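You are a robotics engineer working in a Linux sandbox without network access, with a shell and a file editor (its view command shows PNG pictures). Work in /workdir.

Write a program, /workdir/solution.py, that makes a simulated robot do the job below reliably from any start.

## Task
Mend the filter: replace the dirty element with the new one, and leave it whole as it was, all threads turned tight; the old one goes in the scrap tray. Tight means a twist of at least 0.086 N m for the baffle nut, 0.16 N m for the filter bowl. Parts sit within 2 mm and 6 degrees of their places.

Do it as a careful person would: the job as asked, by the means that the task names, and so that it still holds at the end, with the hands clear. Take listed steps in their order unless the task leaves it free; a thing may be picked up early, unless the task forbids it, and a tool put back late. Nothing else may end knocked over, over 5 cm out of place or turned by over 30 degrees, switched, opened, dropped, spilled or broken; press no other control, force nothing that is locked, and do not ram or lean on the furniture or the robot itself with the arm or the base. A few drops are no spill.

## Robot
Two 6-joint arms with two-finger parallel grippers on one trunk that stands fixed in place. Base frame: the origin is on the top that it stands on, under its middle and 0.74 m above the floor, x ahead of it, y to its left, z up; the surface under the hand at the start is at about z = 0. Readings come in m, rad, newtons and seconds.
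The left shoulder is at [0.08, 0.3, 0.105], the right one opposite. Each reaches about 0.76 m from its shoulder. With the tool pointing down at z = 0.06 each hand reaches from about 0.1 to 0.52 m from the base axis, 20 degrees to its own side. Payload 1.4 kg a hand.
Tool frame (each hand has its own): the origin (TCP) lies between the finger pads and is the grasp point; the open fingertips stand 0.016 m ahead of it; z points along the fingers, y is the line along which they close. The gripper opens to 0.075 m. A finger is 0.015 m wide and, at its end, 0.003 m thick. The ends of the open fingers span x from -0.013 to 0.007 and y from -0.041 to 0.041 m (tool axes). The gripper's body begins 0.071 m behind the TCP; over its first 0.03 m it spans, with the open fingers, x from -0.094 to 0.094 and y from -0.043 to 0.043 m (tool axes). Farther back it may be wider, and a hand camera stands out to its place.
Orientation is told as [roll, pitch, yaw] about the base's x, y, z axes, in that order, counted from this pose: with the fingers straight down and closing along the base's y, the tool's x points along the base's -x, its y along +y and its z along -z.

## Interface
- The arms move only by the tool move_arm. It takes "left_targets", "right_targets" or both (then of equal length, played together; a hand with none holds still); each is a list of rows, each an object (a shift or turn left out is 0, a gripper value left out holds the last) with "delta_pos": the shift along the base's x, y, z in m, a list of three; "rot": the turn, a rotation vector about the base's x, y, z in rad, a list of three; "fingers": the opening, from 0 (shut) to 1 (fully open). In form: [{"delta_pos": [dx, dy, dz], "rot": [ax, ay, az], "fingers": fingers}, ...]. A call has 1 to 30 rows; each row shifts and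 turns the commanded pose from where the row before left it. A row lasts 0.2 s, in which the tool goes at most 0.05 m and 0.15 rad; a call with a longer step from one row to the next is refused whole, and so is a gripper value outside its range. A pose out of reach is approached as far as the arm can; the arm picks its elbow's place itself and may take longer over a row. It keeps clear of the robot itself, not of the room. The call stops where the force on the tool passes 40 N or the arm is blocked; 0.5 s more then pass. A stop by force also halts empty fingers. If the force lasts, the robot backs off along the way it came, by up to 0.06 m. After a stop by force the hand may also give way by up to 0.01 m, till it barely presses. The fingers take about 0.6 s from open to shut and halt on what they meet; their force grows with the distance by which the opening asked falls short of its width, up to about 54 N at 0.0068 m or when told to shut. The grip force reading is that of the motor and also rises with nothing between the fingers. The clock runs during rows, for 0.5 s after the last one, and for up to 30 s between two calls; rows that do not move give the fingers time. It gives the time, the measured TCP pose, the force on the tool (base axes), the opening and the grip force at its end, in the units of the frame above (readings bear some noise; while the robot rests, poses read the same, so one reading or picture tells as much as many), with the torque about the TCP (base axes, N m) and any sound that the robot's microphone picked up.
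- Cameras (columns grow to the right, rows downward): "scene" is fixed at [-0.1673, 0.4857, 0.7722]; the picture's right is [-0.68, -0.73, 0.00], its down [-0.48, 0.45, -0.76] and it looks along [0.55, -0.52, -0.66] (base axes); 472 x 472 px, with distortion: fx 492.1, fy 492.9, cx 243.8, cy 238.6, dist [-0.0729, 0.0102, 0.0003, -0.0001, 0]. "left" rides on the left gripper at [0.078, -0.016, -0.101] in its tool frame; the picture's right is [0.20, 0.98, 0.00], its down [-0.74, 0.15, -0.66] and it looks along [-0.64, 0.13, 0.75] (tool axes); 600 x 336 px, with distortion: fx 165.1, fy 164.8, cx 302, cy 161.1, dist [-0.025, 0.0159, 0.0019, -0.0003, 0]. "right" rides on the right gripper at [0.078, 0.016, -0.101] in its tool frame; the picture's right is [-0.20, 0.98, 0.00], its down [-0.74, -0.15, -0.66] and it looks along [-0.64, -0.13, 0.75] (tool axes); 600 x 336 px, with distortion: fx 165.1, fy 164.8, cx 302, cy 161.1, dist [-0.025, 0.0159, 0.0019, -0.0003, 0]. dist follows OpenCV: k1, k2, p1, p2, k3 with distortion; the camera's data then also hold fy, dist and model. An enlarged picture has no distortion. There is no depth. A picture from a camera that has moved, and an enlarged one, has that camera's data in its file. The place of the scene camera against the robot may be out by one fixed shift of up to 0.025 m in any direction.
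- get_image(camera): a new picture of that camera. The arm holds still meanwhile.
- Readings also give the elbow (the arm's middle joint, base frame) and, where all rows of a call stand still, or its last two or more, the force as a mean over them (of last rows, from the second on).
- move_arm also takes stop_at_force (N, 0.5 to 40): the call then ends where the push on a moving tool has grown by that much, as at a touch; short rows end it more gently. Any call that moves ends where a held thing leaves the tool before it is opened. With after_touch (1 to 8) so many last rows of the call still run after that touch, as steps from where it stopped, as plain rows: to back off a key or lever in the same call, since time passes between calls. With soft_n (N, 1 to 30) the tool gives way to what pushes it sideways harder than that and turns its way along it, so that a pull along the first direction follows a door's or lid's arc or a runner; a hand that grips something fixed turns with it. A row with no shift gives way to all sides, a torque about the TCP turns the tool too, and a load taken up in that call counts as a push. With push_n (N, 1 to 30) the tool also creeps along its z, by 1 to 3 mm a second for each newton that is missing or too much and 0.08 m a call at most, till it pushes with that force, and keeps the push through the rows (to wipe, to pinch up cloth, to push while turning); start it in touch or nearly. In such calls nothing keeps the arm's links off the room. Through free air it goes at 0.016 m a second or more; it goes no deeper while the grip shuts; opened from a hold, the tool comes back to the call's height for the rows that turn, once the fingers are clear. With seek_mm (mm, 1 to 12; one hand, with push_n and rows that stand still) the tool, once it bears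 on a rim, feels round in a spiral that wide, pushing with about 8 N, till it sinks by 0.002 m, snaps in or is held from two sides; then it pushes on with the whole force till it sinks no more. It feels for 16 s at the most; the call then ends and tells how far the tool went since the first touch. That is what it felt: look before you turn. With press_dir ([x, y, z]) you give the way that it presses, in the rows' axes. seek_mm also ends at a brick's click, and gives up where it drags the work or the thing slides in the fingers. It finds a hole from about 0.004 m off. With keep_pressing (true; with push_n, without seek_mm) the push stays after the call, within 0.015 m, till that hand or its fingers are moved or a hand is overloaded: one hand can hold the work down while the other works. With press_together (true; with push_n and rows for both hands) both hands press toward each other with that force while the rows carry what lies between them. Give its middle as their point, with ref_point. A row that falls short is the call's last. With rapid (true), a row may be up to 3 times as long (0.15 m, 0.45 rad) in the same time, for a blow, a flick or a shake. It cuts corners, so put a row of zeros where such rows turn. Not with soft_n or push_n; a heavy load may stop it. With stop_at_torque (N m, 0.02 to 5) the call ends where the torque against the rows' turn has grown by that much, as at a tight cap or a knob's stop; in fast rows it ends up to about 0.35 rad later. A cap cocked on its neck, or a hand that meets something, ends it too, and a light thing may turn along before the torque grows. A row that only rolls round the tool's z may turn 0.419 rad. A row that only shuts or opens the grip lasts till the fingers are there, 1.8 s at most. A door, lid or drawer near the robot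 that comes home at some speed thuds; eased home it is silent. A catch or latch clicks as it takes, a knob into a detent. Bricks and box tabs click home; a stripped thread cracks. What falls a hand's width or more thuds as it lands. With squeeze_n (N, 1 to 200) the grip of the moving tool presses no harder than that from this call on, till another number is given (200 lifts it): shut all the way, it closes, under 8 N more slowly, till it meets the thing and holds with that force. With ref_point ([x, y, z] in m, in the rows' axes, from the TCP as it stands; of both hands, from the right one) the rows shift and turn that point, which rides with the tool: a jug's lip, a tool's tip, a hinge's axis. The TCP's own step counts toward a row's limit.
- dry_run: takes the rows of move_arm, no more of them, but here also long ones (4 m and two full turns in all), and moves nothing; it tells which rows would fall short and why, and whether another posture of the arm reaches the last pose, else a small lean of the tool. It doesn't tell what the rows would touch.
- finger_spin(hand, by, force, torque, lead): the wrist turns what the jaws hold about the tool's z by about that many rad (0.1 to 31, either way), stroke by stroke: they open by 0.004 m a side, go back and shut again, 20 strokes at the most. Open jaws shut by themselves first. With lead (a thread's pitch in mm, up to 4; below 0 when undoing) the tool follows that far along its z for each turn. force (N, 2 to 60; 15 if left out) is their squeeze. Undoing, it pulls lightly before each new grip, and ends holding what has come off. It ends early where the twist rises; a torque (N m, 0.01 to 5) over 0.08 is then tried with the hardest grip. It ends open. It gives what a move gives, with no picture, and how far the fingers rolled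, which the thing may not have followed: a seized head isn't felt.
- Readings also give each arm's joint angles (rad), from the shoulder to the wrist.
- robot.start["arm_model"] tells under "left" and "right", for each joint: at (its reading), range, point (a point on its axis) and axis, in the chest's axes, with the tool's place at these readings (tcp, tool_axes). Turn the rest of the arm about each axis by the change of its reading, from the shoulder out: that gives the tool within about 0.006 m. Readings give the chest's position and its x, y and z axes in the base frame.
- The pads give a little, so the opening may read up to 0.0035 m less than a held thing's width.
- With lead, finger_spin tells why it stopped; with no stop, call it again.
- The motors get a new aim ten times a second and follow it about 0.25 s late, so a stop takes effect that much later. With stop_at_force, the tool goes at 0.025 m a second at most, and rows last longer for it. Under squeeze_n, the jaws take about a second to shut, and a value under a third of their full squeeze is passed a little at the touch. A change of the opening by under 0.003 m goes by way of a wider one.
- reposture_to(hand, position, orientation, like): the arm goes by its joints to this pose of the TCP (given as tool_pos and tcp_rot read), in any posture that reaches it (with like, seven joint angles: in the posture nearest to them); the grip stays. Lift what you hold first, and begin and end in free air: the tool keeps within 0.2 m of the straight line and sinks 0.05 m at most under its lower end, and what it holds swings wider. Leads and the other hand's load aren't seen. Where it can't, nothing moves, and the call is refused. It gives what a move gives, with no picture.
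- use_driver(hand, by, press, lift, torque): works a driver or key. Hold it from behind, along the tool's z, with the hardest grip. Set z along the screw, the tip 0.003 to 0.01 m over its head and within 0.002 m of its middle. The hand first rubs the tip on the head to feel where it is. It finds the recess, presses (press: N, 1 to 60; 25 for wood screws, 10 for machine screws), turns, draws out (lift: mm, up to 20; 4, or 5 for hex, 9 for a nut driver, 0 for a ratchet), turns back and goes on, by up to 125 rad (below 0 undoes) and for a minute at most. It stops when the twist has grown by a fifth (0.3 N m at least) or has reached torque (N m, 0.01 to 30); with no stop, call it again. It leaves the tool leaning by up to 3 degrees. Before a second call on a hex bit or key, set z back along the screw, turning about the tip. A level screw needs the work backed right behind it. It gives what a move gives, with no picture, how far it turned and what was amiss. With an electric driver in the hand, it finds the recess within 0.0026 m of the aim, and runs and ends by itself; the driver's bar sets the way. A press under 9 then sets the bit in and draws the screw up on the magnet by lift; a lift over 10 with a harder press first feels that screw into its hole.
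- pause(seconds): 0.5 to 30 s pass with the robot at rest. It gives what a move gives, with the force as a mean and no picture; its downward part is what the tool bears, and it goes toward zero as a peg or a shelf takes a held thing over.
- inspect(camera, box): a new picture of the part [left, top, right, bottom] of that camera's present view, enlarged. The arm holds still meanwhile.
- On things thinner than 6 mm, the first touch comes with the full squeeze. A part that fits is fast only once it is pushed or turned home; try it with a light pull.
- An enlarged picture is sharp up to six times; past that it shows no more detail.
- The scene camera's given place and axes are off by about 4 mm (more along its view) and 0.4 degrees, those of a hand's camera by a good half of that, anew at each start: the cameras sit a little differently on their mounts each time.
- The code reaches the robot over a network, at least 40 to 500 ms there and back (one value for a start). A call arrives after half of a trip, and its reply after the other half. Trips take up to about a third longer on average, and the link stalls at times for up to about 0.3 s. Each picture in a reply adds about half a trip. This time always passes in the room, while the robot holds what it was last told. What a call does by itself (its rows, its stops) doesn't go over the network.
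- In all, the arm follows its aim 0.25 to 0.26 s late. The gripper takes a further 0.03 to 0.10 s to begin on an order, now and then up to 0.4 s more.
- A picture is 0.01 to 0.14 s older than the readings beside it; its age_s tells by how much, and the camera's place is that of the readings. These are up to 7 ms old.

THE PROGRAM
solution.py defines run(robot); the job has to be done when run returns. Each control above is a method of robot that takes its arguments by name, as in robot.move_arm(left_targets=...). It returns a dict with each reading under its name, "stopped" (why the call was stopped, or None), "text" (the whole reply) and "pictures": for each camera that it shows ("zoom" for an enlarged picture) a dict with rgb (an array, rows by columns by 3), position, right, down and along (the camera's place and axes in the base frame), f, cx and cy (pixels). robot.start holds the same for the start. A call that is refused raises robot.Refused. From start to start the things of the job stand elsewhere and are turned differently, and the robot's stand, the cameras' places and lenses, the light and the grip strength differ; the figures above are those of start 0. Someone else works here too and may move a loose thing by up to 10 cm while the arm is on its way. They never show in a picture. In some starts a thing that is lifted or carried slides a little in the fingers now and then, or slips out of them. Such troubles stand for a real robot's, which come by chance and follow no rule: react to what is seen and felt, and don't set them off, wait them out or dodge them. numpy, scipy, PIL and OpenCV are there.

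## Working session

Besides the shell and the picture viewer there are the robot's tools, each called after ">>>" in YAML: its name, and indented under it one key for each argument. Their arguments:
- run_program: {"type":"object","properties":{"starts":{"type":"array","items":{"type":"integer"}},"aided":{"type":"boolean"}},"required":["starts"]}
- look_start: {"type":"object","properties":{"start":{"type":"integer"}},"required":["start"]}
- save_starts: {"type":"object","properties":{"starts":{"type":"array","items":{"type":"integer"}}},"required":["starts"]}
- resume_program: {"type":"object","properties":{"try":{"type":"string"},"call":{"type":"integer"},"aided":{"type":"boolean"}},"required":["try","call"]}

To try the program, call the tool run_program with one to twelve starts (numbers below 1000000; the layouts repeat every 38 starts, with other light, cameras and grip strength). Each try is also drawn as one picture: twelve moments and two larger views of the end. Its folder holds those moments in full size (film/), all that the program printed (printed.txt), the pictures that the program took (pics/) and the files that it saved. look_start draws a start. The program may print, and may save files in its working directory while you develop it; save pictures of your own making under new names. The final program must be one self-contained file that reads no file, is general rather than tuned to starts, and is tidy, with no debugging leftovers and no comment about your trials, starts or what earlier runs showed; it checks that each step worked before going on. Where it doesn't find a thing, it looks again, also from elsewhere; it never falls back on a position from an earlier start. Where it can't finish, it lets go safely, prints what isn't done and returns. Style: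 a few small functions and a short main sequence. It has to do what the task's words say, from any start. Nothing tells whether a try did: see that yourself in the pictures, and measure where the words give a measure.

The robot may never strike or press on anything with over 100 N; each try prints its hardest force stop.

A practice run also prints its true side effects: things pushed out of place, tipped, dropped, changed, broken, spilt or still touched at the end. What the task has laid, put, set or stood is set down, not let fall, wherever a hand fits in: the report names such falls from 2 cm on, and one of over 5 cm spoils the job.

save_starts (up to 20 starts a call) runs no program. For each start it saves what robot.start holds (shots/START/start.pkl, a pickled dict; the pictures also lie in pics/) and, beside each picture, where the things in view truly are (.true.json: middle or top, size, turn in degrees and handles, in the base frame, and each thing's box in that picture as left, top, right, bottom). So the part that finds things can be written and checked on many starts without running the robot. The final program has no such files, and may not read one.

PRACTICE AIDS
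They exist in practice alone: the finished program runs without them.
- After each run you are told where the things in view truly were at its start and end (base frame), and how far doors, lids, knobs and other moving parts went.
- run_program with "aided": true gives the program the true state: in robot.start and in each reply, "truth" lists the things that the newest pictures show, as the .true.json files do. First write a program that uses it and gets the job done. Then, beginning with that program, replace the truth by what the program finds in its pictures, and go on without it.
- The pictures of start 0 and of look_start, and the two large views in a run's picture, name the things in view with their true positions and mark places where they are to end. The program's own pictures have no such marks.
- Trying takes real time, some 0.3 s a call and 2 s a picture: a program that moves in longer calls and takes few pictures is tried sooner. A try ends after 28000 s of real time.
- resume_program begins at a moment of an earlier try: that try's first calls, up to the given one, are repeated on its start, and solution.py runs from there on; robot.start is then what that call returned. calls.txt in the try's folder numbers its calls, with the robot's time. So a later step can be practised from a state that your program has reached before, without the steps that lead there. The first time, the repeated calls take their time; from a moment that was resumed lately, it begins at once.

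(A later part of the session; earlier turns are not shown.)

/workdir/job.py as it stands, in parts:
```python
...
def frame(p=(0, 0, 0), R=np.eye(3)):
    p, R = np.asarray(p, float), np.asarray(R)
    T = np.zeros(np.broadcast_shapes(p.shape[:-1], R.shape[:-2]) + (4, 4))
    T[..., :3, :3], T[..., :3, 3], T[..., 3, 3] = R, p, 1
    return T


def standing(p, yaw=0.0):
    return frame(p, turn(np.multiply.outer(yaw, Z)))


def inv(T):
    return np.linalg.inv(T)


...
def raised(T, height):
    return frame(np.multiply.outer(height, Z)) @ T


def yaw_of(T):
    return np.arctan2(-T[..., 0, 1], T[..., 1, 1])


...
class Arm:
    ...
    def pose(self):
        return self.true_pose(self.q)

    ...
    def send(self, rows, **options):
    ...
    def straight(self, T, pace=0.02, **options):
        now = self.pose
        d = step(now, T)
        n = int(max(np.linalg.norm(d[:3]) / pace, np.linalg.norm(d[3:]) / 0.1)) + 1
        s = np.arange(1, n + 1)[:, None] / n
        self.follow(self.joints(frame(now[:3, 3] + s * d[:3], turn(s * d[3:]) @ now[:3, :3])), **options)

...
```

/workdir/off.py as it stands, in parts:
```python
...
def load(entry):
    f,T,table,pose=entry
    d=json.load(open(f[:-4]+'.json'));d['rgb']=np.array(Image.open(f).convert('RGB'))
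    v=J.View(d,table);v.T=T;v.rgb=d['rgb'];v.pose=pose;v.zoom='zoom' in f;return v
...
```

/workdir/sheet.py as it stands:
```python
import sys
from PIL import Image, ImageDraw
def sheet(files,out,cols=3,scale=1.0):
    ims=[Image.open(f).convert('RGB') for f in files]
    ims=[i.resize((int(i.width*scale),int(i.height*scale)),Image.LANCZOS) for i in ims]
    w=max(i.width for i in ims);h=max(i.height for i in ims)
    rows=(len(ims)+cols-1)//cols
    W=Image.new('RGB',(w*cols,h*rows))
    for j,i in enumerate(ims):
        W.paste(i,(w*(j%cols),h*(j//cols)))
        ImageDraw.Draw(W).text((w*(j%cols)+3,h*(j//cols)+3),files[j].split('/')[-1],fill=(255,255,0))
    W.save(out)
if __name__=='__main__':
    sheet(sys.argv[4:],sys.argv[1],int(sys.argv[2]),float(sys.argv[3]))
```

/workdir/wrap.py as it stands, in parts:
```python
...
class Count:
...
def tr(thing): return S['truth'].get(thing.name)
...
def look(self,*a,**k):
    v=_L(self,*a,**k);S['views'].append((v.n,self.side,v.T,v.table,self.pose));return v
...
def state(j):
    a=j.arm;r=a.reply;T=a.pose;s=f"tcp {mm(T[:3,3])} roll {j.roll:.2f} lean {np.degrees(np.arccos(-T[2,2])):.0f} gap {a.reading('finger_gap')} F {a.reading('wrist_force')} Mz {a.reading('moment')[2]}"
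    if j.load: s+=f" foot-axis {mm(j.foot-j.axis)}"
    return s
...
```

```bash
cd /workdir && head -14 runs/025_start12/printed.txt | cut -c1-200; sed -n '15,200p' runs/025_start12/printed.txt | cut -c1-135 | awk '{print}' | head -70
```

```text
right [ 0.14  -0.25   0.001] [ 0.06  -0.3    0.064]
[[ 0.18  0.23  0.29  0.34  0.35  0.34  0.34  0.34  0.35  0.34  0.29  0.23  0.14]
 [-0.15  0.11  0.2   0.26  0.3   0.28  0.27  0.28  0.3   0.26  0.2   0.06 -0.2 ]
 [-0.42 -0.24 -0.02  0.11  0.15  0.23 -0.02  0.21  0.15  0.11 -0.07 -0.29 -0.47]
 [ 0.26  0.3   0.34  0.37  0.38  0.39  0.4   0.39  0.38  0.37  0.34  0.31  0.26]
 [ 0.29  0.32  0.34  0.35  0.35  0.35  0.35  0.35  0.35  0.35  0.34  0.32  0.29]]
[[ 9.  5.  0.  0.  0.  0.  0.  0.  0.  0.  0.  5.  9.]
 [ 9.  9.  0.  0.  0.  0.  0.  0.  0.  0.  0.  9.  9.]
 [ 9. 11.  0.  0.  0.  0.  0.  0.  0.  0.  0.  1.  5.]
 [ 9.  1.  4.  1.  0.  0.  0.  0.  0.  1.  4.  1.  9.]
 [ 3.  2. 11.  0.  0.  0.  2.  0.  0.  0. 11.  2.  3.]]
[0 0] 0.1 right hand would fall short: row 13, 14 (row 13: the arm would meet the robot's body; short by 0.038 m and 0.209 rad; no clear posture reaches the last pose from here; it does with the tool 
[0 0] 0.04 right hand would fall short: row 12, 13, 14 (row 12: the arm would meet the robot's body; short by 0.025 m and 0.262 rad; no clear posture reaches the last pose from here; it does with the 
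[0 1] 0.1 right hand would fall short: row 13, 14 (row 13: the arm would meet the robot's body; short by 0.042 m and 0.175 rad; no clear posture reaches the last pose from here; it does with the tool 
[0 1] 0.04 right hand would fall short: row 12, 13, 14 (row 12: the arm would meet the robot's body; short by 0.029 m and 0.262 rad; no
[0 2] 0.1 right hand would fall short: row 13, 14 (row 13: the arm would meet the robot's body; short by 0.049 m and 0.052 rad; no clea
[0 2] 0.04 right hand would fall short: row 12, 13, 14 (row 12: the arm would meet the robot's body; short by 0.029 m and 0.209 rad; no
[0 3] 0.1 right hand would fall short: row 13, 14 (row 13: the arm would meet the robot's body; short by 0.049 m and 0.0 rad; no clear 
[0 3] 0.04 right hand would fall short: row 12, 13, 14 (row 12: the arm would meet the robot's body; short by 0.023 m and 0.122 rad; no
[0 4] 0.1 right hand would fall short: row 13, 14 (row 13: the arm would meet the robot's body; short by 0.027 m and 0.0 rad; no clear 
[0 4] 0.04 right hand would fall short: row 12, 13, 14 (row 12: the arm would meet the robot's body; short by 0.01 m and 0.035 rad; no 
[0 5] 0.1 right hand would fall short: row 13, 14 (row 13: the arm would meet the robot's body; short by 0.005 m and 0.0 rad; no clear 
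[0 5] 0.04 right hand would fall short: row 12, 13, 14 (row 12: the arm would meet the robot's body; short by 0.022 m and 0.035 rad; no
[0 6] 0.1 right hand would fall short: row 12, 13, 14 (row 12: the arm would meet the robot's body; short by 0.006 m and 0.0 rad; no cl
[0 6] 0.04 right hand would fall short: row 12, 13, 14 (row 12: the arm would meet the robot's body; short by 0.056 m and 0.017 rad; no
[0 7] 0.1 right hand would fall short: row 13, 14 (row 13: the arm would meet the robot's body; short by 0.05 m and 0.0 rad; no clear p
[0 7] 0.04 right hand would fall short: row 12, 13, 14 (row 12: the arm would meet the robot's body; short by 0.057 m and 0.122 rad; no
[0 8] 0.1 right hand would fall short: row 13, 14 (row 13: the arm would meet the robot's body; short by 0.029 m and 0.0 rad; no clear 
[0 8] 0.04 right hand would fall short: row 12, 13, 14 (row 12: the arm would meet the robot's body; short by 0.05 m and 0.192 rad; no 
[0 9] 0.1 right hand would fall short: row 13, 14 (row 13: the arm would meet the robot's body; short by 0.045 m and 0.0 rad; no clear 
[0 9] 0.04 right hand would fall short: row 12, 13, 14 (row 12: the arm would meet the robot's body; short by 0.024 m and 0.14 rad; no 
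[ 0 10] 0.1 right hand would fall short: row 13, 14 (row 13: the arm would meet the robot's body; short by 0.049 m and 0.052 rad; no cl
[ 0 10] 0.04 right hand would fall short: row 12, 13, 14 (row 12: the arm would meet the robot's body; short by 0.027 m and 0.209 rad; 
[ 0 11] 0.1 right hand would fall short: row 13, 14 (row 13: the arm would meet the robot's body; short by 0.041 m and 0.122 rad; no cl
[ 0 11] 0.04 right hand would fall short: row 12, 13, 14 (row 12: the arm would meet the robot's body; short by 0.028 m and 0.262 rad; 
[ 0 12] 0.1 right hand would fall short: row 13, 14 (row 13: the arm would meet the robot's body; short by 0.036 m and 0.209 rad; no cl
[ 0 12] 0.04 right hand would fall short: row 12, 13, 14 (row 12: the arm would meet the robot's body; short by 0.023 m and 0.262 rad; 
[1 1] noreach
[1 1] 0.04 right hand would fall short: row 12, 13, 14 (row 12: the arm would meet the robot's body; short by 0.031 m and 0.279 rad; no
[1 2] noreach
[1 2] 0.04 right hand would fall short: row 12, 13, 14 (row 12: the arm would meet the robot's body; short by 0.03 m and 0.227 rad; no 
[1 3] 0.1 right hand would fall short: row 13, 14 (row 13: the arm would meet the robot's body; short by 0.039 m and 0.087 rad; no clea
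[1 3] 0.04 right hand would fall short: row 12, 13, 14 (row 12: the arm would meet the robot's body; short by 0.026 m and 0.14 rad; no 
[1 4] 0.1 right hand would fall short: row 13, 14 (row 13: the arm would meet the robot's body; short by 0.027 m and 0.0 rad; no clear 
[1 4] 0.04 right hand would fall short: row 12, 13, 14 (row 12: the arm would meet the robot's body; short by 0.018 m and 0.07 rad; no 
[1 5] 0.1 right hand would fall short: row 13, 14 (row 13: the arm would meet the robot's body; short by 0.011 m and 0.0 rad; no clear 
[1 5] 0.04 right hand would fall short: row 12, 13, 14 (row 12: the arm would meet the robot's body; short by 0.039 m and 0.087 rad; no
[1 6] 0.1 right hand would fall short: row 12, 13, 14 (row 12: the arm would meet the robot's body; short by 0.018 m and 0.035 rad; no 
[1 6] 0.04 right hand would fall short: row 12, 13, 14 (row 12: the arm would meet the robot's body; short by 0.067 m and 0.122 rad; no
[1 7] 0.1 right hand would fall short: row 12, 13, 14 (row 12: the arm would meet the robot's body; short by 0.007 m and 0.017 rad; no 
[1 7] 0.04 right hand would fall short: row 12, 13, 14 (row 12: the arm would meet the robot's body; short by 0.069 m and 0.175 rad; no
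[1 8] 0.1 right hand would fall short: row 13, 14 (row 13: the arm would meet the robot's body; short by 0.026 m and 0.0 rad; no clear 
[1 8] 0.04 right hand would fall short: row 12, 13, 14 (row 12: the arm would meet the robot's body; short by 0.062 m and 0.262 rad; no
[1 9] 0.1 right hand would fall short: row 13, 14 (row 13: the arm would meet the robot's body; short by 0.034 m and 0.07 rad; no clear
[1 9] 0.04 right hand would fall short: row 12, 13, 14 (row 12: the arm would meet the robot's body; short by 0.026 m and 0.157 rad; no
[ 1 10] noreach
[ 1 10] 0.04 right hand would fall short: row 12, 13, 14 (row 12: the arm would meet the robot's body; short by 0.028 m and 0.227 rad; 
[ 1 11] noreach
[ 1 11] 0.04 right hand would fall short: row 12, 13, 14 (row 12: the arm would meet the robot's body; short by 0.028 m and 0.262 rad; 
[2 3] noreach
[2 3] 0.04 right hand would fall short: row 12, 13, 14 (row 12: the arm would meet the robot's body; short by 0.03 m and 0.175 rad; no 
[2 4] noreach
[2 4] 0.04 right hand would fall short: row 12, 13, 14 (row 12: the arm would meet the robot's body; short by 0.025 m and 0.105 rad; no
[2 5] 0.1 right hand would fall short: row 13, 14 (row 13: the arm would meet the robot's body; short by 0.024 m and 0.0 rad; no clear 
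[2 5] 0.04 right hand would fall short: row 12, 13, 14 (row 12: the arm would meet the robot's body; short by 0.059 m and 0.192 rad; no
[2 7] 0.1 right hand would fall short: row 12, 13, 14 (row 12: the arm would meet the robot's body; short by 0.029 m and 0.14 rad; no c
[2 7] 0.04 right hand would fall short: row 12, 13, 14 (row 12: the arm would meet the robot's body; short by 0.079 m and 0.297 rad; no
[2 8] noreach
[2 8] 0.04 right hand would fall short: row 12, 13, 14 (row 12: the arm would meet the robot's body; short by 0.071 m and 0.367 rad; no
[2 9] noreach
[2 9] 0.04 right hand would fall short: row 12, 13, 14 (row 12: the arm would meet the robot's body; short by 0.028 m and 0.192 rad; no
[3 0] 0.1 right hand would fall short: row 13, 14 (row 13: the arm would meet the robot's body; short by 0.041 m and 0.122 rad; no clea
[3 0] 0.04 right hand would fall short: row 12, 13, 14 (row 12: the arm would meet the robot's body; short by 0.023 m and 0.244 rad; no
[3 1] 0.1 right hand would fall short: row 13, 14 (row 13: the arm would meet the robot's body; short by 0.044 m and 0.052 rad; no clea
[3 1] 0.04 right hand would fall short: row 12, 13, 14 (row 12: the arm would meet the robot's body; short by 0.024 m and 0.227 rad; no
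[3 2] 0.1 right hand would fall short: row 12, 13, 14 (row 12: the arm would meet the robot's body; short by 0.005 m and 0.035 rad; no 
[3 2] 0.04 right hand would fall short: row 12, 13, 14 (row 12: the arm would meet the robot's body; short by 0.021 m and 0.157 rad; no
[3 3] 0.1 right hand would fall short: row 12, 13, 14 (row 12: the arm would meet the robot's body; short by 0.003 m and 0.017 rad; no 
[3 3] 0.04 right hand would fall short: row 12, 13, 14 (row 12: the arm would meet the robot's body; short by 0.013 m and 0.07 rad; no 
[3 4] 0.1 every row is in reach
[3 4] 0.04 every row is in reach
[3 5] 0.1 right hand would fall short: row 14 (row 14: the arm would meet the robot's body; short by 0.043 m and 0.0 rad; no clear post
[3 5] 0.04 right hand would fall short: row 13, 14 (row 13: the arm would meet the robot's body; short by 0.023 m and 0.0 rad; no clear
[3 6] 0.1 right hand would fall short: row 13, 14 (row 13: the arm would meet the robot's body; short by 0.039 m and 0.0 rad; no clear 
```

```bash
cd /workdir && grep -n "in reach" runs/025_start12/printed.txt; grep -E "^\[(3|4) [3456]\]" runs/025_start12/printed.txt | cut -c1-260; python3 - <<'EOF'
import glob,json,numpy as np
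for s in range(38):
    f=f'shots/{s}/pics/000_scene.true.json'
    g=glob.glob(f'shots/{s}/**/*scene.true.json',recursive=True)
    if not g: continue
    d=json.load(open(g[0]))
    d=d if isinstance(d,list) else d.get('things',d)
    P={}
    for t in d:
        P[t['name']]=t.get('centre') or t.get('middle') or t.get('top')
    f=np.array(P.get('bowl guard',[np.nan]*3));n=np.array(P.get('new element',[np.nan]*3));tr=np.array(P.get('scrap tray',[np.nan]*3))
    bl,br=np.array([.06,.3]),np.array([.06,-.3])
    side='L' if np.linalg.norm(f[:2]-bl)<np.linalg.norm(f[:2]-br) else 'R';b=bl if side=='L' else br
    r=lambda p:np.linalg.norm(p[:2]-b)
    print(s,side,f[:2],round(r(f),2),'new',n[:2],round(r(n),2),'tray',tr[:2],round(r(tr),2))
EOF
```

```text
80:[3 4] 0.1 every row is in reach
81:[3 4] 0.04 every row is in reach
106:[4 4] 0.1 every row is in reach
107:[4 4] 0.04 every row is in reach
[3 3] 0.1 right hand would fall short: row 12, 13, 14 (row 12: the arm would meet the robot's body; short by 0.003 m and 0.017 rad; no clear posture reaches the last pose from here; it does with the tool turned by [-0.122, 0.227, 0.0] rad about the base axes)
[3 3] 0.04 right hand would fall short: row 12, 13, 14 (row 12: the arm would meet the robot's body; short by 0.013 m and 0.07 rad; no clear posture reaches the last pose from here; it does with the tool turned by [-0.122, 0.227, 0.0] rad about the base axes)
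[3 4] 0.1 every row is in reach
[3 4] 0.04 every row is in reach
[3 5] 0.1 right hand would fall short: row 14 (row 14: the arm would meet the robot's body; short by 0.043 m and 0.0 rad; no clear posture reaches the last pose from here; it does with the tool turned by [-0.227, 0.122, 0.0] rad about the base axes)
[3 5] 0.04 right hand would fall short: row 13, 14 (row 13: the arm would meet the robot's body; short by 0.023 m and 0.0 rad; no clear posture reaches the last pose from here; it does with the tool turned by [-0.227, 0.122, 0.0] rad about the base axes)
[3 6] 0.1 right hand would fall short: row 13, 14 (row 13: the arm would meet the robot's body; short by 0.039 m and 0.0 rad; no clear posture reaches the last pose from here; it does with the tool turned by [-0.506, 0.105, 0.017] rad about the base axes)
[3 6] 0.04 right hand would fall short: row 12, 13, 14 (row 12: the arm would meet the robot's body; short by 0.037 m and 0.052 rad; no clear posture reaches the last pose from here; it does with the tool turned by [-0.506, 0.105, 0.017] rad about the base axe
[4 3] 0.1 right hand would fall short: row 13, 14 (row 13: the arm would meet the robot's body; short by 0.044 m and 0.052 rad; another posture of the arm reaches the last pose)
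[4 3] 0.04 right hand would fall short: row 12, 13, 14 (row 12: the arm would meet the robot's body; short by 0.006 m and 0.035 rad; another posture of the arm reaches the last pose)
[4 4] 0.1 every row is in reach
[4 4] 0.04 every row is in reach
[4 5] 0.1 right hand would fall short: row 14 (row 14: the arm would meet the robot's body; short by 0.032 m and 0.0 rad; no clear posture reaches the last pose from here; it does with the tool turned by [-0.244, -0.07, 0.052] rad about the base axes)
[4 5] 0.04 right hand would fall short: row 13, 14 (row 13: the arm would meet the robot's body; short by 0.01 m and 0.0 rad; no clear posture reaches the last pose from here; it does with the tool turned by [-0.244, -0.07, 0.052] rad about the base axes)
[4 6] 0.1 right hand would fall short: row 13, 14 (row 13: the arm would meet the robot's body; short by 0.026 m and 0.035 rad; no clear posture reaches the last pose from here; it does with the tool turned by [-0.506, 0.105, 0.087] rad about the base axes)
[4 6] 0.04 right hand would fall short: row 12, 13, 14 (row 12: the arm would meet the robot's body; short by 0.025 m and 0.052 rad; no clear posture reaches the last pose from here; it does with the tool turned by [-0.506, 0.105, 0.087] rad about the base axe
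0 L [0.368 0.075] 0.38 new [0.228 0.089] 0.27 tray [ 0.338 -0.125] 0.51
1 L [0.368 0.075] 0.38 new [0.33  0.156] 0.31 tray [ 0.245 -0.067] 0.41
2 R [ 0.318 -0.075] 0.34 new [0.346 0.052] 0.45 tray [ 0.17  -0.024] 0.3
3 R [ 0.368 -0.325] 0.31 new [ 0.253 -0.21 ] 0.21 tray [ 0.293 -0.433] 0.27
4 R [ 0.368 -0.125] 0.35 new [0.308 0.078] 0.45 tray [ 0.24  -0.116] 0.26
5 R [ 0.368 -0.225] 0.32 new [ 0.279 -0.135] 0.27 tray [ 0.215 -0.22 ] 0.17
6 L [0.368 0.075] 0.38 new [0.099 0.078] 0.23 tray [ 0.381 -0.04 ] 0.47
7 L [0.368 0.075] 0.38 new [0.226 0.036] 0.31 tray [ 0.315 -0.114] 0.49
8 L [0.368 0.075] 0.38 new [0.205 0.013] 0.32 tray [ 0.306 -0.118] 0.49
9 R [ 0.268 -0.275] 0.21 new [ 0.241 -0.107] 0.26 tray [ 0.197 -0.442] 0.2
10 L [0.318 0.025] 0.38 new [0.152 0.038] 0.28 tray [ 0.267 -0.088] 0.44
11 R [ 0.268 -0.375] 0.22 new [ 0.209 -0.253] 0.16 tray [ 0.186 -0.456] 0.2
12 R [ 0.268 -0.375] 0.22 new [ 0.138 -0.249] 0.09 tray [ 0.119 -0.486] 0.2
13 L [0.318 0.025] 0.38 new [0.152 0.061] 0.26 tray [ 0.223 -0.107] 0.44
14 L [0.268 0.075] 0.31 new [0.193 0.085] 0.25 tray [ 0.196 -0.049] 0.37
15 R [ 0.268 -0.325] 0.21 new [ 0.274 -0.237] 0.22 tray [ 0.237 -0.492] 0.26
16 R [ 0.318 -0.325] 0.26 new [ 0.269 -0.206] 0.23 tray [ 0.328 -0.431] 0.3
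17 L [0.268 0.075] 0.31 new [0.374 0.102] 0.37 tray [ 0.26  -0.061] 0.41
18 L [0.268 0.075] 0.31 new [0.176 0.067] 0.26 tray [ 0.176 -0.055] 0.37
19 L [0.368 0.075] 0.38 new [0.367 0.162] 0.34 tray [ 0.25 -0.09] 0.43
20 R [ 0.218 -0.325] 0.16 new [ 0.213 -0.182] 0.19 tray [ 0.171 -0.496] 0.23
21 R [ 0.268 -0.275] 0.21 new [ 0.308 -0.168] 0.28 tray [ 0.351 -0.457] 0.33
22 L [0.368 0.075] 0.38 new [0.149 0.055] 0.26 tray [ 0.301 -0.101] 0.47
23 R [ 0.268 -0.325] 0.21 new [ 0.276 -0.464] 0.27 tray [ 0.162 -0.455] 0.19
24 L [0.268 0.075] 0.31 new [0.177 0.071] 0.26 tray [ 0.279 -0.088] 0.45
25 L [0.318 0.025] 0.38 new [ 0.293 -0.061] 0.43 tray [0.206 0.059] 0.28
26 R [ 0.318 -0.075] 0.34 new [0.335 0.067] 0.46 tray [ 0.181 -0.079] 0.25
27 L [0.368 0.075] 0.38 new [0.234 0.037] 0.32 tray [ 0.267 -0.071] 0.42
28 L [0.318 0.025] 0.38 new [0.237 0.139] 0.24 tray [ 0.253 -0.1  ] 0.44
29 R [ 0.218 -0.325] 0.16 new [ 0.126 -0.127] 0.19 tray [ 0.303 -0.34 ] 0.25
30 R [ 0.318 -0.075] 0.34 new [0.32  0.054] 0.44 tray [ 0.195 -0.073] 0.26
31 R [ 0.318 -0.275] 0.26 new [ 0.244 -0.233] 0.2 tray [ 0.282 -0.392] 0.24
32 R [ 0.368 -0.325] 0.31 new [ 0.353 -0.418] 0.32 tray [ 0.321 -0.177] 0.29
33 R [ 0.318 -0.375] 0.27 new [ 0.296 -0.251] 0.24 tray [ 0.204 -0.51 ] 0.25
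34 R [ 0.268 -0.375] 0.22 new [ 0.249 -0.204] 0.21 tray [ 0.137 -0.474] 0.19
35 L [0.318 0.025] 0.38 new [0.26  0.121] 0.27 tray [ 0.229 -0.078] 0.41
36 R [ 0.268 -0.275] 0.21 new [ 0.31  -0.176] 0.28 tray [ 0.192 -0.44 ] 0.19
37 L [0.368 0.075] 0.38 new [ 0.377 -0.071] 0.49 tray [ 0.285 -0.094] 0.45
```

```bash
cd /workdir && awk '/=== STEP 2/,/=== STEP 4/' runs/023_start27/log.txt | cut -c1-230 | grep -v "^\[[0-9]* [0-9]*\] \(stroke\|comes_off\|grip baffle\)" | head -50; sed -n 100,130p runs/023_start27/calls.txt | cut -c1-200
```

```text
[69 76] === STEP 2 unscrew the filter bowl
[71 80] travel  tcp [372.3, 82.4, 152.8] roll -1.90 lean 0 gap 0.0691 F [-1.2, 2.4, -1.5] Mz 0.07 
[72 80]   fit calibrate 0.47 d [0.5, -0.9, 1.9] [0.3, 0.2, -0.1]
[74 84] grip filter bowl  tcp [370.9, 82.8, 75.6] roll -1.91 lean 1 gap 0.0428 F [-0.2, 0.6, 1.1] Mz 0.03 foot-axis [0.0, 0.0, 44.0] 
[81 96] grip filter bowl  tcp [370.8, 82.6, 79.6] roll -1.90 lean 0 gap 0.0432 F [-0.2, 1.2, -0.2] Mz 0.04 foot-axis [-0.0, -0.0, 45.5] 
[88 109] grip filter bowl  tcp [371.5, 83.7, 80.7] roll -1.91 lean 0 gap 0.0432 F [0.8, -3.1, 0.1] Mz 0.0 foot-axis [-0.0, -0.0, 47.0] 
[94 120] grip filter bowl  tcp [371.0, 82.1, 83.1] roll -1.91 lean 1 gap 0.0432 F [3.8, -2.2, 0.4] Mz 0.0 foot-axis [0.0, 0.0, 48.5] 
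[97 127] take_off filter bowl  tcp [371.4, 79.5, 141.3] roll 1.87 lean 0 gap 0.0432 F [-1.4, 1.4, -3.6] Mz 0.0 foot-axis [0.1, -1.2, 106.8] 
[99 132] travel  tcp [218.5, 58.3, 79.8] roll -0.36 lean 2 gap 0.0432 F [-0.4, -1.9, 2.3] Mz 0.03 foot-axis [-151.9, -23.7, 45.2] 
[104 137] let_go  tcp [217.4, 67.7, 132.0] roll -0.36 lean 2 gap 0.0691 F [-1.5, 4.1, -4.0] Mz -0.07 
[105 137]   fit measure 0.08 d [3.6, -16.1, 3.4] [0.0, 0.1, -0.0]
[105 137] measure filter bowl False  est [214.3, 70.3, 63.5] lean 0.0 true ([0.197, 0.073, 0.022], -141.0, 90, 105)
[107 137]   fit measure 0.09 d [12.4, -18.3, 0.5] [0.1, 0.0, 0.0]
[107 137]   fit measure 0.46 d [22.1, 7.7, -0.2] [0.0, 0.0, 39.2]
[107 137] measure filter bowl False  est [214.3, 70.3, 63.5] lean 0.0 true ([0.197, 0.073, 0.022], -141.0, 90, 107)
[108 137]   fit measure 0.15 d [-4.1, -23.0, 4.0] [-0.0, -0.0, -0.0]
[108 137]   fit measure 0.41 d [-36.8, 21.0, -2.4] [0.0, 0.1, 9.5]
[108 137] measure filter bowl False  est [214.3, 70.3, 63.5] lean 0.0 true ([0.197, 0.073, 0.022], -141.0, 90, 108)
[109 137]   fit measure 0.21 d [2.8, 9.3, -3.4] [-0.0, -0.1, -0.0]
[109 137]   fit measure 0.17 d [22.7, 11.4, -1.2] [0.1, 0.2, -33.9]
[109 137] measure filter bowl False  est [214.3, 70.3, 63.5] lean 0.0 true ([0.197, 0.073, 0.022], -141.0, 90, 109)
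[110 144] travel  tcp [289.3, 263.5, 198.0] roll 1.94 lean 11 gap 0.0691 F [3.0, 0.3, 2.0] Mz -0.06 
[112 144]   fit measure 0.07 d [4.9, 12.4, 5.8] [-0.0, 0.0, -0.0]
[112 144]   fit measure 0.14 d [-6.8, 4.5, -2.4] [-0.0, -0.0, -4.6]
[112 144] measure filter bowl False  est [214.3, 70.3, 63.5] lean 0.0 true ([0.197, 0.073, 0.022], -141.0, 90, 112)
[113 147] travel  tcp [257.7, 307.0, 188.9] roll 0.54 lean 10 gap 0.0691 F [-2.2, 1.3, -1.4] Mz 0.09 
[115 151] travel  tcp [295.5, 350.6, 203.5] roll -0.86 lean 12 gap 0.0691 F [1.5, -1.4, 1.4] Mz 0.07 
[117 151]   fit measure 0.06 d [0.4, 30.2, 0.1] [0.0, -0.0, -0.0]
[117 151]   fit measure 0.36 d [-3.4, 9.8, -1.9] [-0.0, 0.7, 2.1]
[117 151] measure filter bowl False  est [214.3, 70.3, 63.5] lean 0.0 true ([0.197, 0.073, 0.022], -141.0, 90, 117)
[118 153] travel  tcp [244.5, 193.9, 191.6] roll -0.86 lean 10 gap 0.0691 F [0.7, 0.9, -0.2] Mz -0.05 
[120 153]   fit measure 0.05 d [1.3, -4.3, 0.7] [0.0, 0.0, 0.0]
[120 153]   fit measure 0.37 d [5.1, 1.7, -2.0] [0.0, -0.0, 8.0]
[120 153] measure filter bowl False  est [214.3, 70.3, 63.5] lean 0.0 true ([0.197, 0.073, 0.022], -141.0, 90, 120)
[121 158] travel  tcp [210.8, 122.2, 200.1] roll 1.23 lean 11 gap 0.0691 F [1.9, -0.9, 3.6] Mz -0.08 
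[123 158]   fit measure 0.10 d [15.8, 7.7, 11.2] [0.1, -0.0, -0.0]
[123 158]   fit measure 0.16 d [-12.3, 2.7, -1.2] [-0.0, 0.1, -17.6]
[123 158] measure filter bowl False  est [214.3, 70.3, 63.5] lean 0.0 true ([0.197, 0.073, 0.022], -141.0, 90, 123)
[124 158]   fit measure 0.14 d [18.1, -5.0, 0.2] [0.1, 0.1, 0.0]
[124 158]   fit measure 0.45 d [-9.2, -10.6, -0.5] [-0.0, -0.1, -20.8]
[124 158] measure filter bowl False  est [214.3, 70.3, 63.5] lean 0.0 true ([0.197, 0.073, 0.022], -141.0, 90, 124)
[125 158]   fit measure 0.20 d [8.4, -28.4, 3.9] [0.1, -0.0, -0.0]
[125 158]   fit measure 0.41 d [-23.1, 7.2, -5.9] [0.0, 0.1, 9.6]
[125 158] measure filter bowl False  est [214.3, 70.3, 63.5] lean 0.0 true ([0.197, 0.073, 0.022], -141.0, 90, 125)
[126 162] travel  tcp [230.9, 414.8, 193.2] roll 1.94 lean 10 gap 0.0691 F [0.9, 0.1, -0.2] Mz 0.11 
[128 167] travel  tcp [208.0, 490.1, 199.6] roll -0.15 lean 11 gap 0.0691 F [-0.4, -0.9, -0.2] Mz 0.09 
[130 167]   fit measure 0.09 d [-8.9, -11.8, 5.8] [0.1, -0.1, -0.0]
[130 167]   fit measure 0.26 d [-10.6, 8.3, -5.4] [-0.0, -0.1, -0.9]
[130 167] measure filter bowl False  est [214.3, 70.3, 63.5] lean 0.0 true ([0.197, 0.073, 0.022], -141.0, 90, 130)
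[131 167]   fit measure 0.06 d [-0.2, -2.0, 1.3] [0.0, -0.0, 0.0]
100 132.7 s move_arm
101 133.9 s move_arm
102 134.9 s move_arm
103 135.8 s move_arm
104 137.0 s move_arm
105 137.1 s inspect
106 137.2 s get_image
107 137.3 s inspect
108 137.8 s inspect
109 138.3 s inspect
110 143.8 s move_arm
111 143.8 s get_image
112 144.0 s inspect
113 147.4 s move_arm
114 147.4 s get_image
115 150.7 s move_arm
116 150.8 s get_image
117 150.9 s inspect
118 153.2 s move_arm
119 153.2 s get_image
120 153.4 s inspect
121 158.1 s move_arm
122 158.1 s get_image
123 158.2 s inspect
124 158.8 s inspect
125 159.2 s inspect
126 162.5 s move_arm
127 162.5 s get_image
128 166.8 s move_arm
129 166.9 s get_image
130 167.0 s inspect
```

```bash
cd /workdir && awk '/=== STEP 0/,/=== STEP 2/' runs/023_start27/log.txt | cut -c1-230 | tail -28; grep -n "new element" runs/023_start27/log.txt | cut -c1-200 | head -12; ls runs/023_start27/pics | sed -n 25,45p; ls runs/023_start27/ov | sed -n 20,40p
```

```text
[40 46]   fit measure 0.02 d [-0.4, 0.2, 0.0] [0.0, -0.0, 2.3]
[40 46] measure scrap tray False  est None lean 0.0 true ([0.267, -0.071, 0.015], -125.0, 0, 40)
[41 49] travel  tcp [255.5, 309.1, 192.0] roll 0.55 lean 11 gap 0.0749 F [0.4, -1.1, -0.7] Mz 0.09 
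[43 49]   fit measure 0.38 d [5.2, -3.6, -6.7] [0.3, -0.0, -5.1]
[43 49] measure scrap tray False  est None lean 0.0 true ([0.267, -0.071, 0.015], -125.0, 0, 43)
[44 49]   fit measure 0.28 d [-0.2, 38.1, 3.1] [-0.0, 0.0, 0.3]
[44 49] measure scrap tray False  est None lean 0.0 true ([0.267, -0.071, 0.015], -125.0, 0, 44)
[45 49]   fit measure 0.18 d [-3.8, 13.3, 6.5] [0.0, -0.1, -0.4]
[45 49] measure scrap tray False  est None lean 0.0 true ([0.267, -0.071, 0.015], -125.0, 0, 45)
[46 53] travel  tcp [296.8, 347.5, 200.1] roll -0.87 lean 11 gap 0.0749 F [1.5, -0.2, 1.3] Mz 0.07 
[48 53]   fit measure 0.01 d [-0.4, -0.6, 0.1] [0.0, 0.0, -0.4]
[48 53] measure scrap tray False  est None lean 0.0 true ([0.267, -0.071, 0.015], -125.0, 0, 48)
[49 53]   fit measure 0.56 d [-13.1, -6.4, -2.1] [0.0, 0.3, -4.6]
[49 53] measure scrap tray True  est [268.7, -68.4, 12.9] lean 0.0 true ([0.267, -0.071, 0.015], -125.0, 0, 49)
[49 53] search   
[49 53] side left axis [371.2, 81.8, -0.0] true ([0.368, 0.075, 0.074], -90.0, 0, 49)
[49 53] === STEP 1 take off the bowl guard
[51 57] travel  tcp [368.8, 83.6, 154.6] roll -0.00 lean 17 gap 0.0749 F [-3.9, 3.8, -2.5] Mz -0.08 
[52 57]   fit calibrate 0.73 d [-1.9, -2.1, -0.5] [0.2, 0.0, -0.2]
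[54 61] grip bowl guard  tcp [368.8, 82.7, 85.7] roll 0.00 lean 17 gap 0.0511 F [3.0, -0.3, 1.8] Mz -0.03 foot-axis [0.0, 0.0, 44.0] 
[55 64]   HEARD : pop
[55 64] take_off bowl guard  tcp [368.3, 82.7, 174.6] roll 0.00 lean 17 gap 0.0511 F [-2.8, 2.1, -2.5] Mz -0.08 foot-axis [-0.6, -0.2, 132.9] 
[57 66] travel  tcp [277.6, 162.7, 86.8] roll 0.05 lean 17 gap 0.0511 F [-1.7, -0.4, 1.1] Mz 0.01 foot-axis [-91.2, 80.2, 45.0] 
[68 76] let_go  tcp [278.2, 159.2, 98.4] roll 0.05 lean 17 gap 0.0749 F [-0.1, 2.0, -3.4] Mz 0.0 
[69 76]   fit measure 0.71 d [-0.5, -0.3, 0.9] [0.0, 0.1, -0.0]
[69 76] measure bowl guard True  est [279.0, 159.4, 31.4] lean 0.0 true ([0.278, 0.153, 0.03], -87.0, 0, 69)
[69 76] set_down  tcp [278.2, 159.2, 98.4] roll 0.05 lean 17 gap 0.0749 F [-0.1, 2.0, -3.4] Mz 0.0 
[69 76] === STEP 2 unscrew the filter bowl
1:[0 0] === STEP 0 find the filter, the new element and the scrap tray
16:[35 44] measure new element False  est None lean 0.0 true ([0.234, 0.037, 0.014], 14.0, 0, 35)
19:[36 44] measure new element True  est [310.9, 761.1, 15.0] lean 1.6 true ([0.234, 0.037, 0.014], 14.0, 0, 36)
352:[372 505] === STEP 5 put on the new element
358:[375 508] height_on_filter new element   est None lean 1.6 true ([0.238, 0.033, 0.014], 14.0, 0, 375) z None
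361:[377 508] measure new element True  est [345.8, 117.2, 11.9] lean 1.6 true ([0.238, 0.033, 0.014], 14.0, 0, 377)
368:[380 509] height_on_filter new element   est None lean 1.6 true ([0.238, 0.033, 0.014], 14.0, 0, 380) z None
371:[382 509] measure new element False  est None lean 1.6 true ([0.238, 0.033, 0.014], 14.0, 0, 382)
374:[383 509] measure new element False  est None lean 1.6 true ([0.238, 0.033, 0.014], 14.0, 0, 383)
377:[384 509] measure new element False  est None lean 1.6 true ([0.238, 0.033, 0.014], 14.0, 0, 384)
381:[387 515] measure new element False  est None lean 1.6 true ([0.238, 0.033, 0.014], 14.0, 0, 387)
384:[388 515] measure new element False  est None lean 1.6 true ([0.238, 0.033, 0.014], 14.0, 0, 388)
024_left.json
024_left.png
025_zoom.json
025_zoom.png
028_left.json
028_left.png
029_zoom.json
029_zoom.png
031_left.json
031_left.png
032_zoom.json
032_zoom.png
035_left.json
035_left.png
037_left.json
037_left.png
040_left.json
040_left.png
041_left.json
041_left.png
042_zoom.json
044_measure.jpg
045_measure.jpg
048_measure.jpg
049_measure.jpg
052_calibrate.jpg
069_measure.jpg
072_calibrate.jpg
105_measure.jpg
107_measure.jpg
107_measure1.jpg
108_measure.jpg
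108_measure1.jpg
109_measure.jpg
109_measure1.jpg
112_measure.jpg
112_measure1.jpg
117_measure.jpg
117_measure1.jpg
120_measure.jpg
120_measure1.jpg
123_measure.jpg
```

```bash
cd /workdir && sed -n 13,20p runs/023_start27/log.txt | cut -c1-200; sed -n 352,368p runs/023_start27/log.txt | cut -c1-200; python3 sheet.py /tmp/s.png 3 0.55 runs/023_start27/ov/035_measure*.jpg runs/023_start27/ov/036_measure*.jpg runs/023_start27/ov/377_measure*.jpg runs/023_start27/ov/107_measure1.jpg runs/023_start27/ov/108_measure1.jpg runs/023_start27/ov/124_measure1.jpg
```

```text
[27 34]   fit calibrate 0.76 d [-1.0, 3.5, -3.4] [-0.3, -0.3, 0.0]
[35 44]   fit measure 0.29 d [-2.0, 1.9, 1.3] [-0.0, 0.0, 0.0]
[35 44]   fit measure 0.39 d [1.0, -1.7, -1.1] [0.0, 0.0, 3.0]
[35 44] measure new element False  est None lean 0.0 true ([0.234, 0.037, 0.014], 14.0, 0, 35)
[36 44]   fit measure 0.42 d [-3.9, 8.1, 6.7] [-0.0, 0.0, -0.0]
[36 44]   fit measure 0.53 d [-5.7, 4.4, 3.0] [-0.0, -0.0, 0.3]
[36 44] measure new element True  est [310.9, 761.1, 15.0] lean 1.6 true ([0.234, 0.037, 0.014], 14.0, 0, 36)
[37 44]   fit measure 0.02 d [-0.3, 0.3, 0.1] [-0.0, 0.0, 1.8]
[372 505] === STEP 5 put on the new element
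[372 505] SETBACK in pick_up the hand has no room or does not reach tcp [268.7, -67.0, 67.7] roll -0.44 lean 18 gap 0.0493 F [-0.8, 2.7, -3.6] Mz -0.02
[372 505] free_hand  tcp [268.7, -67.0, 67.7] roll -0.44 lean 18 gap 0.0493 F [-0.8, 2.7, -3.6] Mz -0.02 
[373 508] travel  tcp [371.1, 82.0, 170.5] roll 0.01 lean 17 gap 0.0493 F [3.9, -3.5, 2.8] Mz 0.04 
[374 508]   fit calibrate 0.74 d [1.0, 0.8, 0.6] [0.1, 0.2, 0.1]
[375 508]   fit height_on_filter 0.08 d [-0.2, -0.1, -1.3] [-0.0, 0.0, 0.0]
[375 508] height_on_filter new element   est None lean 1.6 true ([0.238, 0.033, 0.014], 14.0, 0, 375) z None
[377 508]   fit measure 0.30 d [12.5, 3.8, 3.0] [-0.0, 0.0, -0.0]
[377 508]   fit measure 0.56 d [1.4, 1.8, -0.1] [0.0, 0.0, 0.3]
[377 508] measure new element True  est [345.8, 117.2, 11.9] lean 1.6 true ([0.238, 0.033, 0.014], 14.0, 0, 377)
[377 508] search   
[377 508] SETBACK in pick_up the hand has no room or does not reach tcp [370.5, 81.2, 170.1] roll 0.01 lean 17 gap 0.0493 F [3.9, -3.5, 2.8] Mz 0.04
[377 508] free_hand  tcp [370.5, 81.2, 170.1] roll 0.01 lean 17 gap 0.0493 F [3.9, -3.5, 2.8] Mz 0.04 
[378 509] travel  tcp [370.7, 82.4, 169.7] roll -0.01 lean 17 gap 0.0493 F [2.6, -3.4, 3.3] Mz 0.05 
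[379 509]   fit calibrate 0.71 d [0.5, 0.5, 0.0] [0.1, 0.1, 0.1]
[380 509]   fit height_on_filter 0.12 d [-0.1, 0.6, -2.2] [0.0, 0.0, 0.0]
[380 509] height_on_filter new element   est None lean 1.6 true ([0.238, 0.033, 0.014], 14.0, 0, 380) z None
```

View /tmp/s.png

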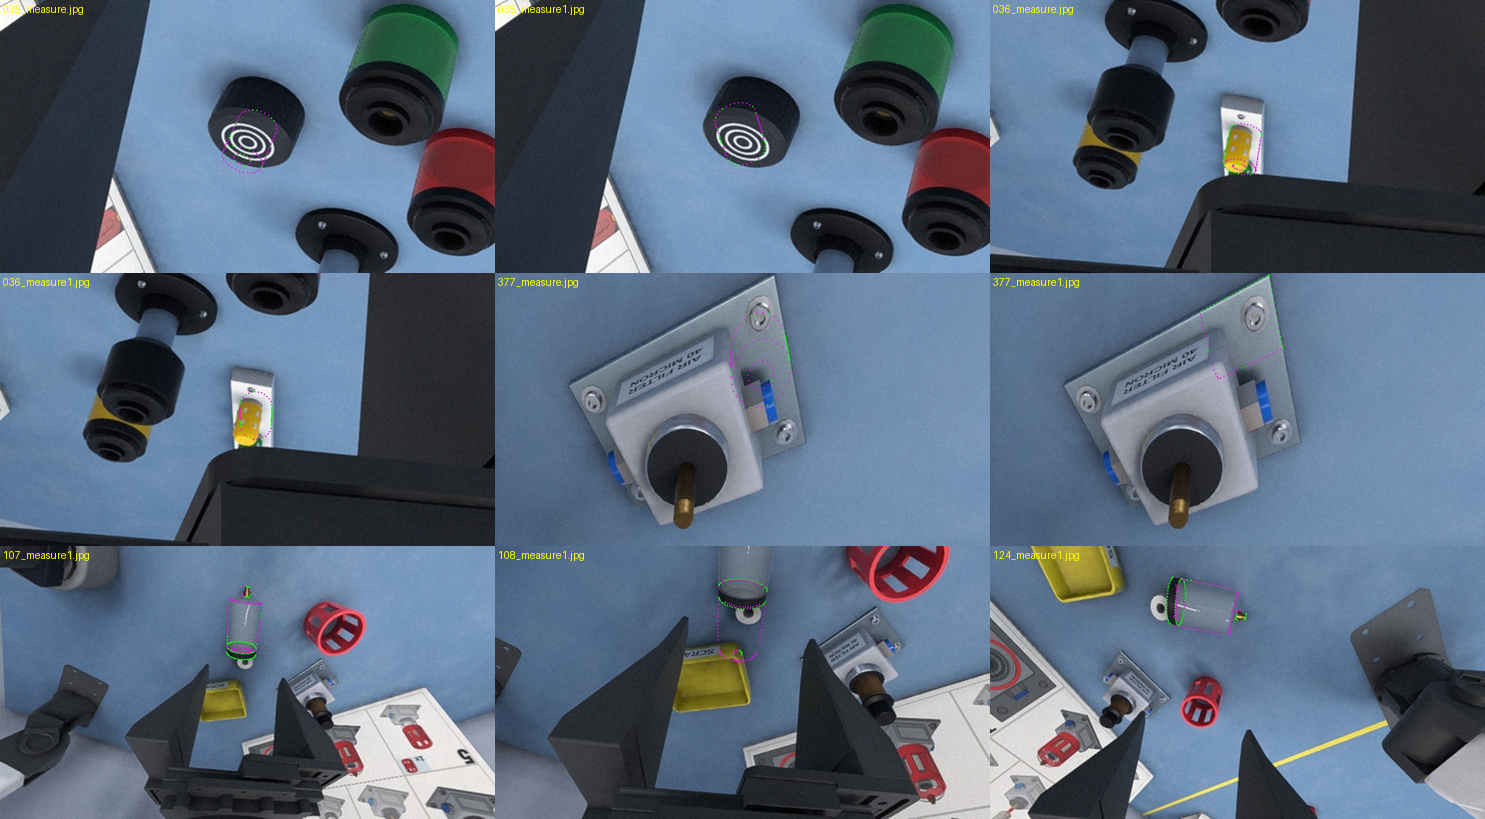

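```bash
cd /workdir; grep -n "DROPPED" -B3 -A48 runs/023_start28/log.txt | cut -c1-200 | head -80
```

```text
67-[97 128] stroke True tcp [312.8, 24.7, 82.9] roll 1.90 lean 1 gap 0.0432 F [2.4, -1.9, 0.5] Mz -0.07 foot-axis [-1.7, 2.3, 48.7] 
68-[98 129] comes_off True tcp [312.0, 25.1, 92.5] roll 1.90 lean 1 gap 0.0432 F [-2.7, 1.4, -2.2] Mz -0.01 foot-axis [-2.7, 3.1, 58.3] 
69-[99 131] take_off filter bowl  tcp [313.9, 23.7, 140.0] roll 1.90 lean 1 gap 0.0432 F [-2.0, 1.6, -3.4] Mz -0.02 foot-axis [-0.5, 1.2, 105.8] 
70:[102 136] DROPPED filter bowl
71-[102 136] SETBACK in travel dropped on purpose tcp [314.0, 23.2, 147.6] roll 1.90 lean 0 gap 0.0 F [-1.4, 1.7, -1.7] Mz -0.01 foot-axis [-0.3, 0.6, 113.4]
72-[104 139] free_hand  tcp [319.1, 17.4, 189.7] roll 1.89 lean 6 gap 0.0688 F [-0.4, -0.2, -2.6] Mz 0.05 
73-[105 142] travel  tcp [312.4, 26.5, 168.8] roll 0.00 lean 17 gap 0.0688 F [5.2, -5.4, 2.7] Mz 0.08 
74-[106 142]   fit calibrate 0.51 d [0.7, 0.9, -0.4] [0.1, 0.2, -0.1]
75-[107 142]   fit height_on_filter 0.63 d [-0.3, 0.1, -4.0] [0.4, 0.2, 0.0]
76-[107 142] height_on_filter filter bowl   est None lean 0.0 true ([0.318, 0.025, 0.089], 60.0, 0, 107) z 0.04700209656004908
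77-[109 147] travel  tcp [317.5, 26.2, 159.7] roll -1.90 lean 0 gap 0.0688 F [-0.6, 0.3, 0.3] Mz 0.08 
78-[110 147]   fit calibrate 0.42 d [-0.4, -0.3, 0.7] [0.1, -0.0, 0.0]
79-[113 152] grip filter bowl  tcp [316.5, 27.2, 79.9] roll -1.90 lean 0 gap 0.043 F [-3.0, 4.6, -1.4] Mz 0.0 foot-axis [0.0, -0.0, 47.0] 
80-[114 154]   STOP stopped in row 9 (left hand): the held thing left the tool; the commanded pose is now the measured one
81-[114 154] SETBACK in stroke stopped in row 9 (left hand): the held thing left the tool; the commanded pose is now the measured one tcp [328.6, 1.4, 80.7] roll -0.37 lean 7 gap 0.0175 F [-2.5, -2.2,
82-[116 157] free_hand  tcp [319.5, 4.9, 119.5] roll -0.38 lean 6 gap 0.069 F [-6.5, 8.5, -3.7] Mz -0.02 
83-[117 158] travel  tcp [316.1, 26.6, 168.6] roll -0.01 lean 17 gap 0.069 F [3.3, -6.2, 3.9] Mz -0.09 
84-[118 158]   fit calibrate 0.51 d [1.7, 1.9, -1.0] [0.1, 0.2, 0.2]
85-[119 158]   fit height_on_filter 0.63 d [-0.1, 0.1, 2.2] [0.3, -0.0, -0.0]
86-[119 158] height_on_filter filter bowl   est None lean 0.0 true ([0.318, 0.025, 0.089], 62.0, 0, 119) z 0.046194696173263335
87-[121 163] travel  tcp [315.0, 29.3, 155.4] roll -1.90 lean 1 gap 0.069 F [-2.9, 4.1, -2.0] Mz 0.06 
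88-[122 163]   fit calibrate 0.41 d [-1.5, -1.1, 0.8] [0.0, 0.0, -0.1]
89-[125 167] grip filter bowl  tcp [315.6, 26.9, 78.9] roll -1.90 lean 0 gap 0.043 F [1.4, -1.6, 0.8] Mz 0.06 foot-axis [0.0, -0.0, 46.2] 
90-[126 170]   STOP stopped in row 9 (left hand): the held thing left the tool; the commanded pose is now the measured one
91-[126 170] SETBACK in stroke stopped in row 9 (left hand): the held thing left the tool; the commanded pose is now the measured one tcp [326.2, 1.2, 79.3] roll -0.34 lean 7 gap 0.0223 F [1.2, 0.8, -
92-[128 172] free_hand  tcp [319.3, 5.4, 120.4] roll -0.34 lean 5 gap 0.0685 F [-2.9, 4.3, -2.2] Mz -0.03 
93-[129 174] travel  tcp [315.1, 25.1, 167.9] roll -0.01 lean 17 gap 0.0685 F [3.4, -4.2, 2.5] Mz -0.05 
94-[130 174]   fit calibrate 0.52 d [0.7, 0.6, -0.5] [0.3, 0.2, 0.1]
95-[131 174]   fit height_on_filter 0.63 d [-0.1, -0.0, 2.4] [0.4, -0.1, 0.0]
96-[131 174] height_on_filter filter bowl   est None lean 0.0 true ([0.318, 0.025, 0.089], 62.0, 0, 131) z 0.04636899264668533
97-[133 178] travel  tcp [315.3, 30.6, 155.7] roll -1.90 lean 1 gap 0.0685 F [-2.8, 4.6, -2.3] Mz 0.07 
98-[134 178]   fit calibrate 0.41 d [-0.8, -0.3, 0.8] [-0.0, -0.1, -0.1]
99-[137 183] grip filter bowl  tcp [315.7, 26.9, 77.9] roll -1.90 lean 0 gap 0.043 F [0.3, 0.3, 0.7] Mz 0.01 foot-axis [0.0, 0.0, 46.4] 
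100-[138 186]   STOP stopped in row 11 (left hand): the held thing left the tool; the commanded pose is now the measured one
101-[138 186] SETBACK in stroke stopped in row 11 (left hand): the held thing left the tool; the commanded pose is now the measured one tcp [342.2, 20.7, 79.6] roll 0.74 lean 7 gap 0.0137 F [0.2, 0.0,
102-[140 188] free_hand  tcp [331.3, 23.3, 119.9] roll 0.74 lean 4 gap 0.0691 F [-5.1, 6.9, -3.6] Mz -0.03 
103-[141 190] travel  tcp [314.4, 24.4, 167.2] roll -0.00 lean 17 gap 0.0691 F [5.2, -5.2, 3.5] Mz 0.11 
104-[142 190]   fit calibrate 0.53 d [-1.2, -1.6, -0.3] [0.3, 0.2, -0.1]
105-[143 190]   fit height_on_filter 0.63 d [-0.2, -0.3, 2.3] [0.3, -0.0, 0.0]
106-[143 190] height_on_filter filter bowl   est None lean 0.0 true ([0.318, 0.025, 0.089], 56.0, 0, 143) z 0.046344731961779274
107-[145 195] travel  tcp [313.8, 29.3, 153.9] roll -1.90 lean 1 gap 0.0691 F [-0.5, 1.8, -0.8] Mz 0.08 
108-[146 195]   fit calibrate 0.42 d [0.8, 0.6, 0.1] [0.0, -0.0, 0.1]
109-[149 200] grip filter bowl  tcp [316.2, 27.5, 79.8] roll -1.91 lean 0 gap 0.043 F [0.5, -2.0, 2.4] Mz 0.0 foot-axis [0.0, 0.0, 46.3] 
110-[150 202]   STOP stopped in row 11 (left hand): the held thing left the tool; the commanded pose is now the measured one
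111-[150 202] SETBACK in stroke stopped in row 11 (left hand): the held thing left the tool; the commanded pose is now the measured one tcp [338.7, 15.0, 80.7] roll 0.41 lean 6 gap 0.0187 F [2.4, -2.5
112-[152 204] free_hand  tcp [326.5, 22.7, 122.1] roll 0.41 lean 3 gap 0.0691 F [-4.0, 4.8, -2.4] Mz 0.03 
113-[153 206] travel  tcp [314.0, 24.1, 167.0] roll -0.01 lean 17 gap 0.0691 F [5.0, -6.3, 4.6] Mz 0.11 
114-[154 206]   fit calibrate 0.50 d [-0.7, -0.6, -0.2] [0.2, 0.0, -0.2]
115-[155 206]   fit height_on_filter 0.63 d [-0.1, -0.2, 2.5] [0.3, -0.1, 0.0]
116-[155 206] height_on_filter filter bowl   est None lean 0.0 true ([0.318, 0.025, 0.089], 57.0, 0, 155) z 0.04648318749833307
117-[157 211] travel  tcp [314.1, 30.2, 153.9] roll -1.90 lean 1 gap 0.0691 F [0.6, 0.4, -0.1] Mz 0.05 
118-[158 211]   fit calibrate 0.42 d [0.9, 0.2, 0.3] [0.1, 0.1, 0.1]
```

```bash
cd /workdir && cat > solution.py <<'EOF'
import sys,os,pickle; sys.path.insert(0,'/workdir')
import wrap, job as J, numpy as np
def run(robot):
    j,n,truth=pickle.load(open('/workdir/runs/023_start28/ck_2.pkl','rb'))
    robot=wrap.Count(robot)
    for a in j.arms: a.robot=robot
    arm=j.arm; arm.send([{}]); arm.aim=arm.q; arm.drag=np.zeros(6)
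    j.load=J.BOWL; j.stack[J.BOWL]=0.047
    j.held=J.inv(arm.pose)@J.standing(arm.pose[:3,3]*[1,1,0]+0.047*J.Z,J.yaw_of(arm.pose))
    P=arm.pose
    def st(tag):
        arm.look(); print(tag,wrap.state(j)[:130],wrap.tr(J.BOWL),arm.reply['text'].partition('heard')[2][:40])
    st('start')
    for h in (0.007,0.014,0.021):
        arm.straight(J.raised(P,h),pace=0.004,bound=True); st(f'pull {h}')
    if arm.pose[2,3]-P[2,3]>0.015: return
    arm.straight(P); st('back')
    for r in (0.1,0.2,0.3,0.4,0.5):
        arm.straight(J.standing(P[:3,3],r)@J.frame(R=P[:3,:3]),bound=True); st(f'roll {r}')
EOF
```

```text
(no output)
```

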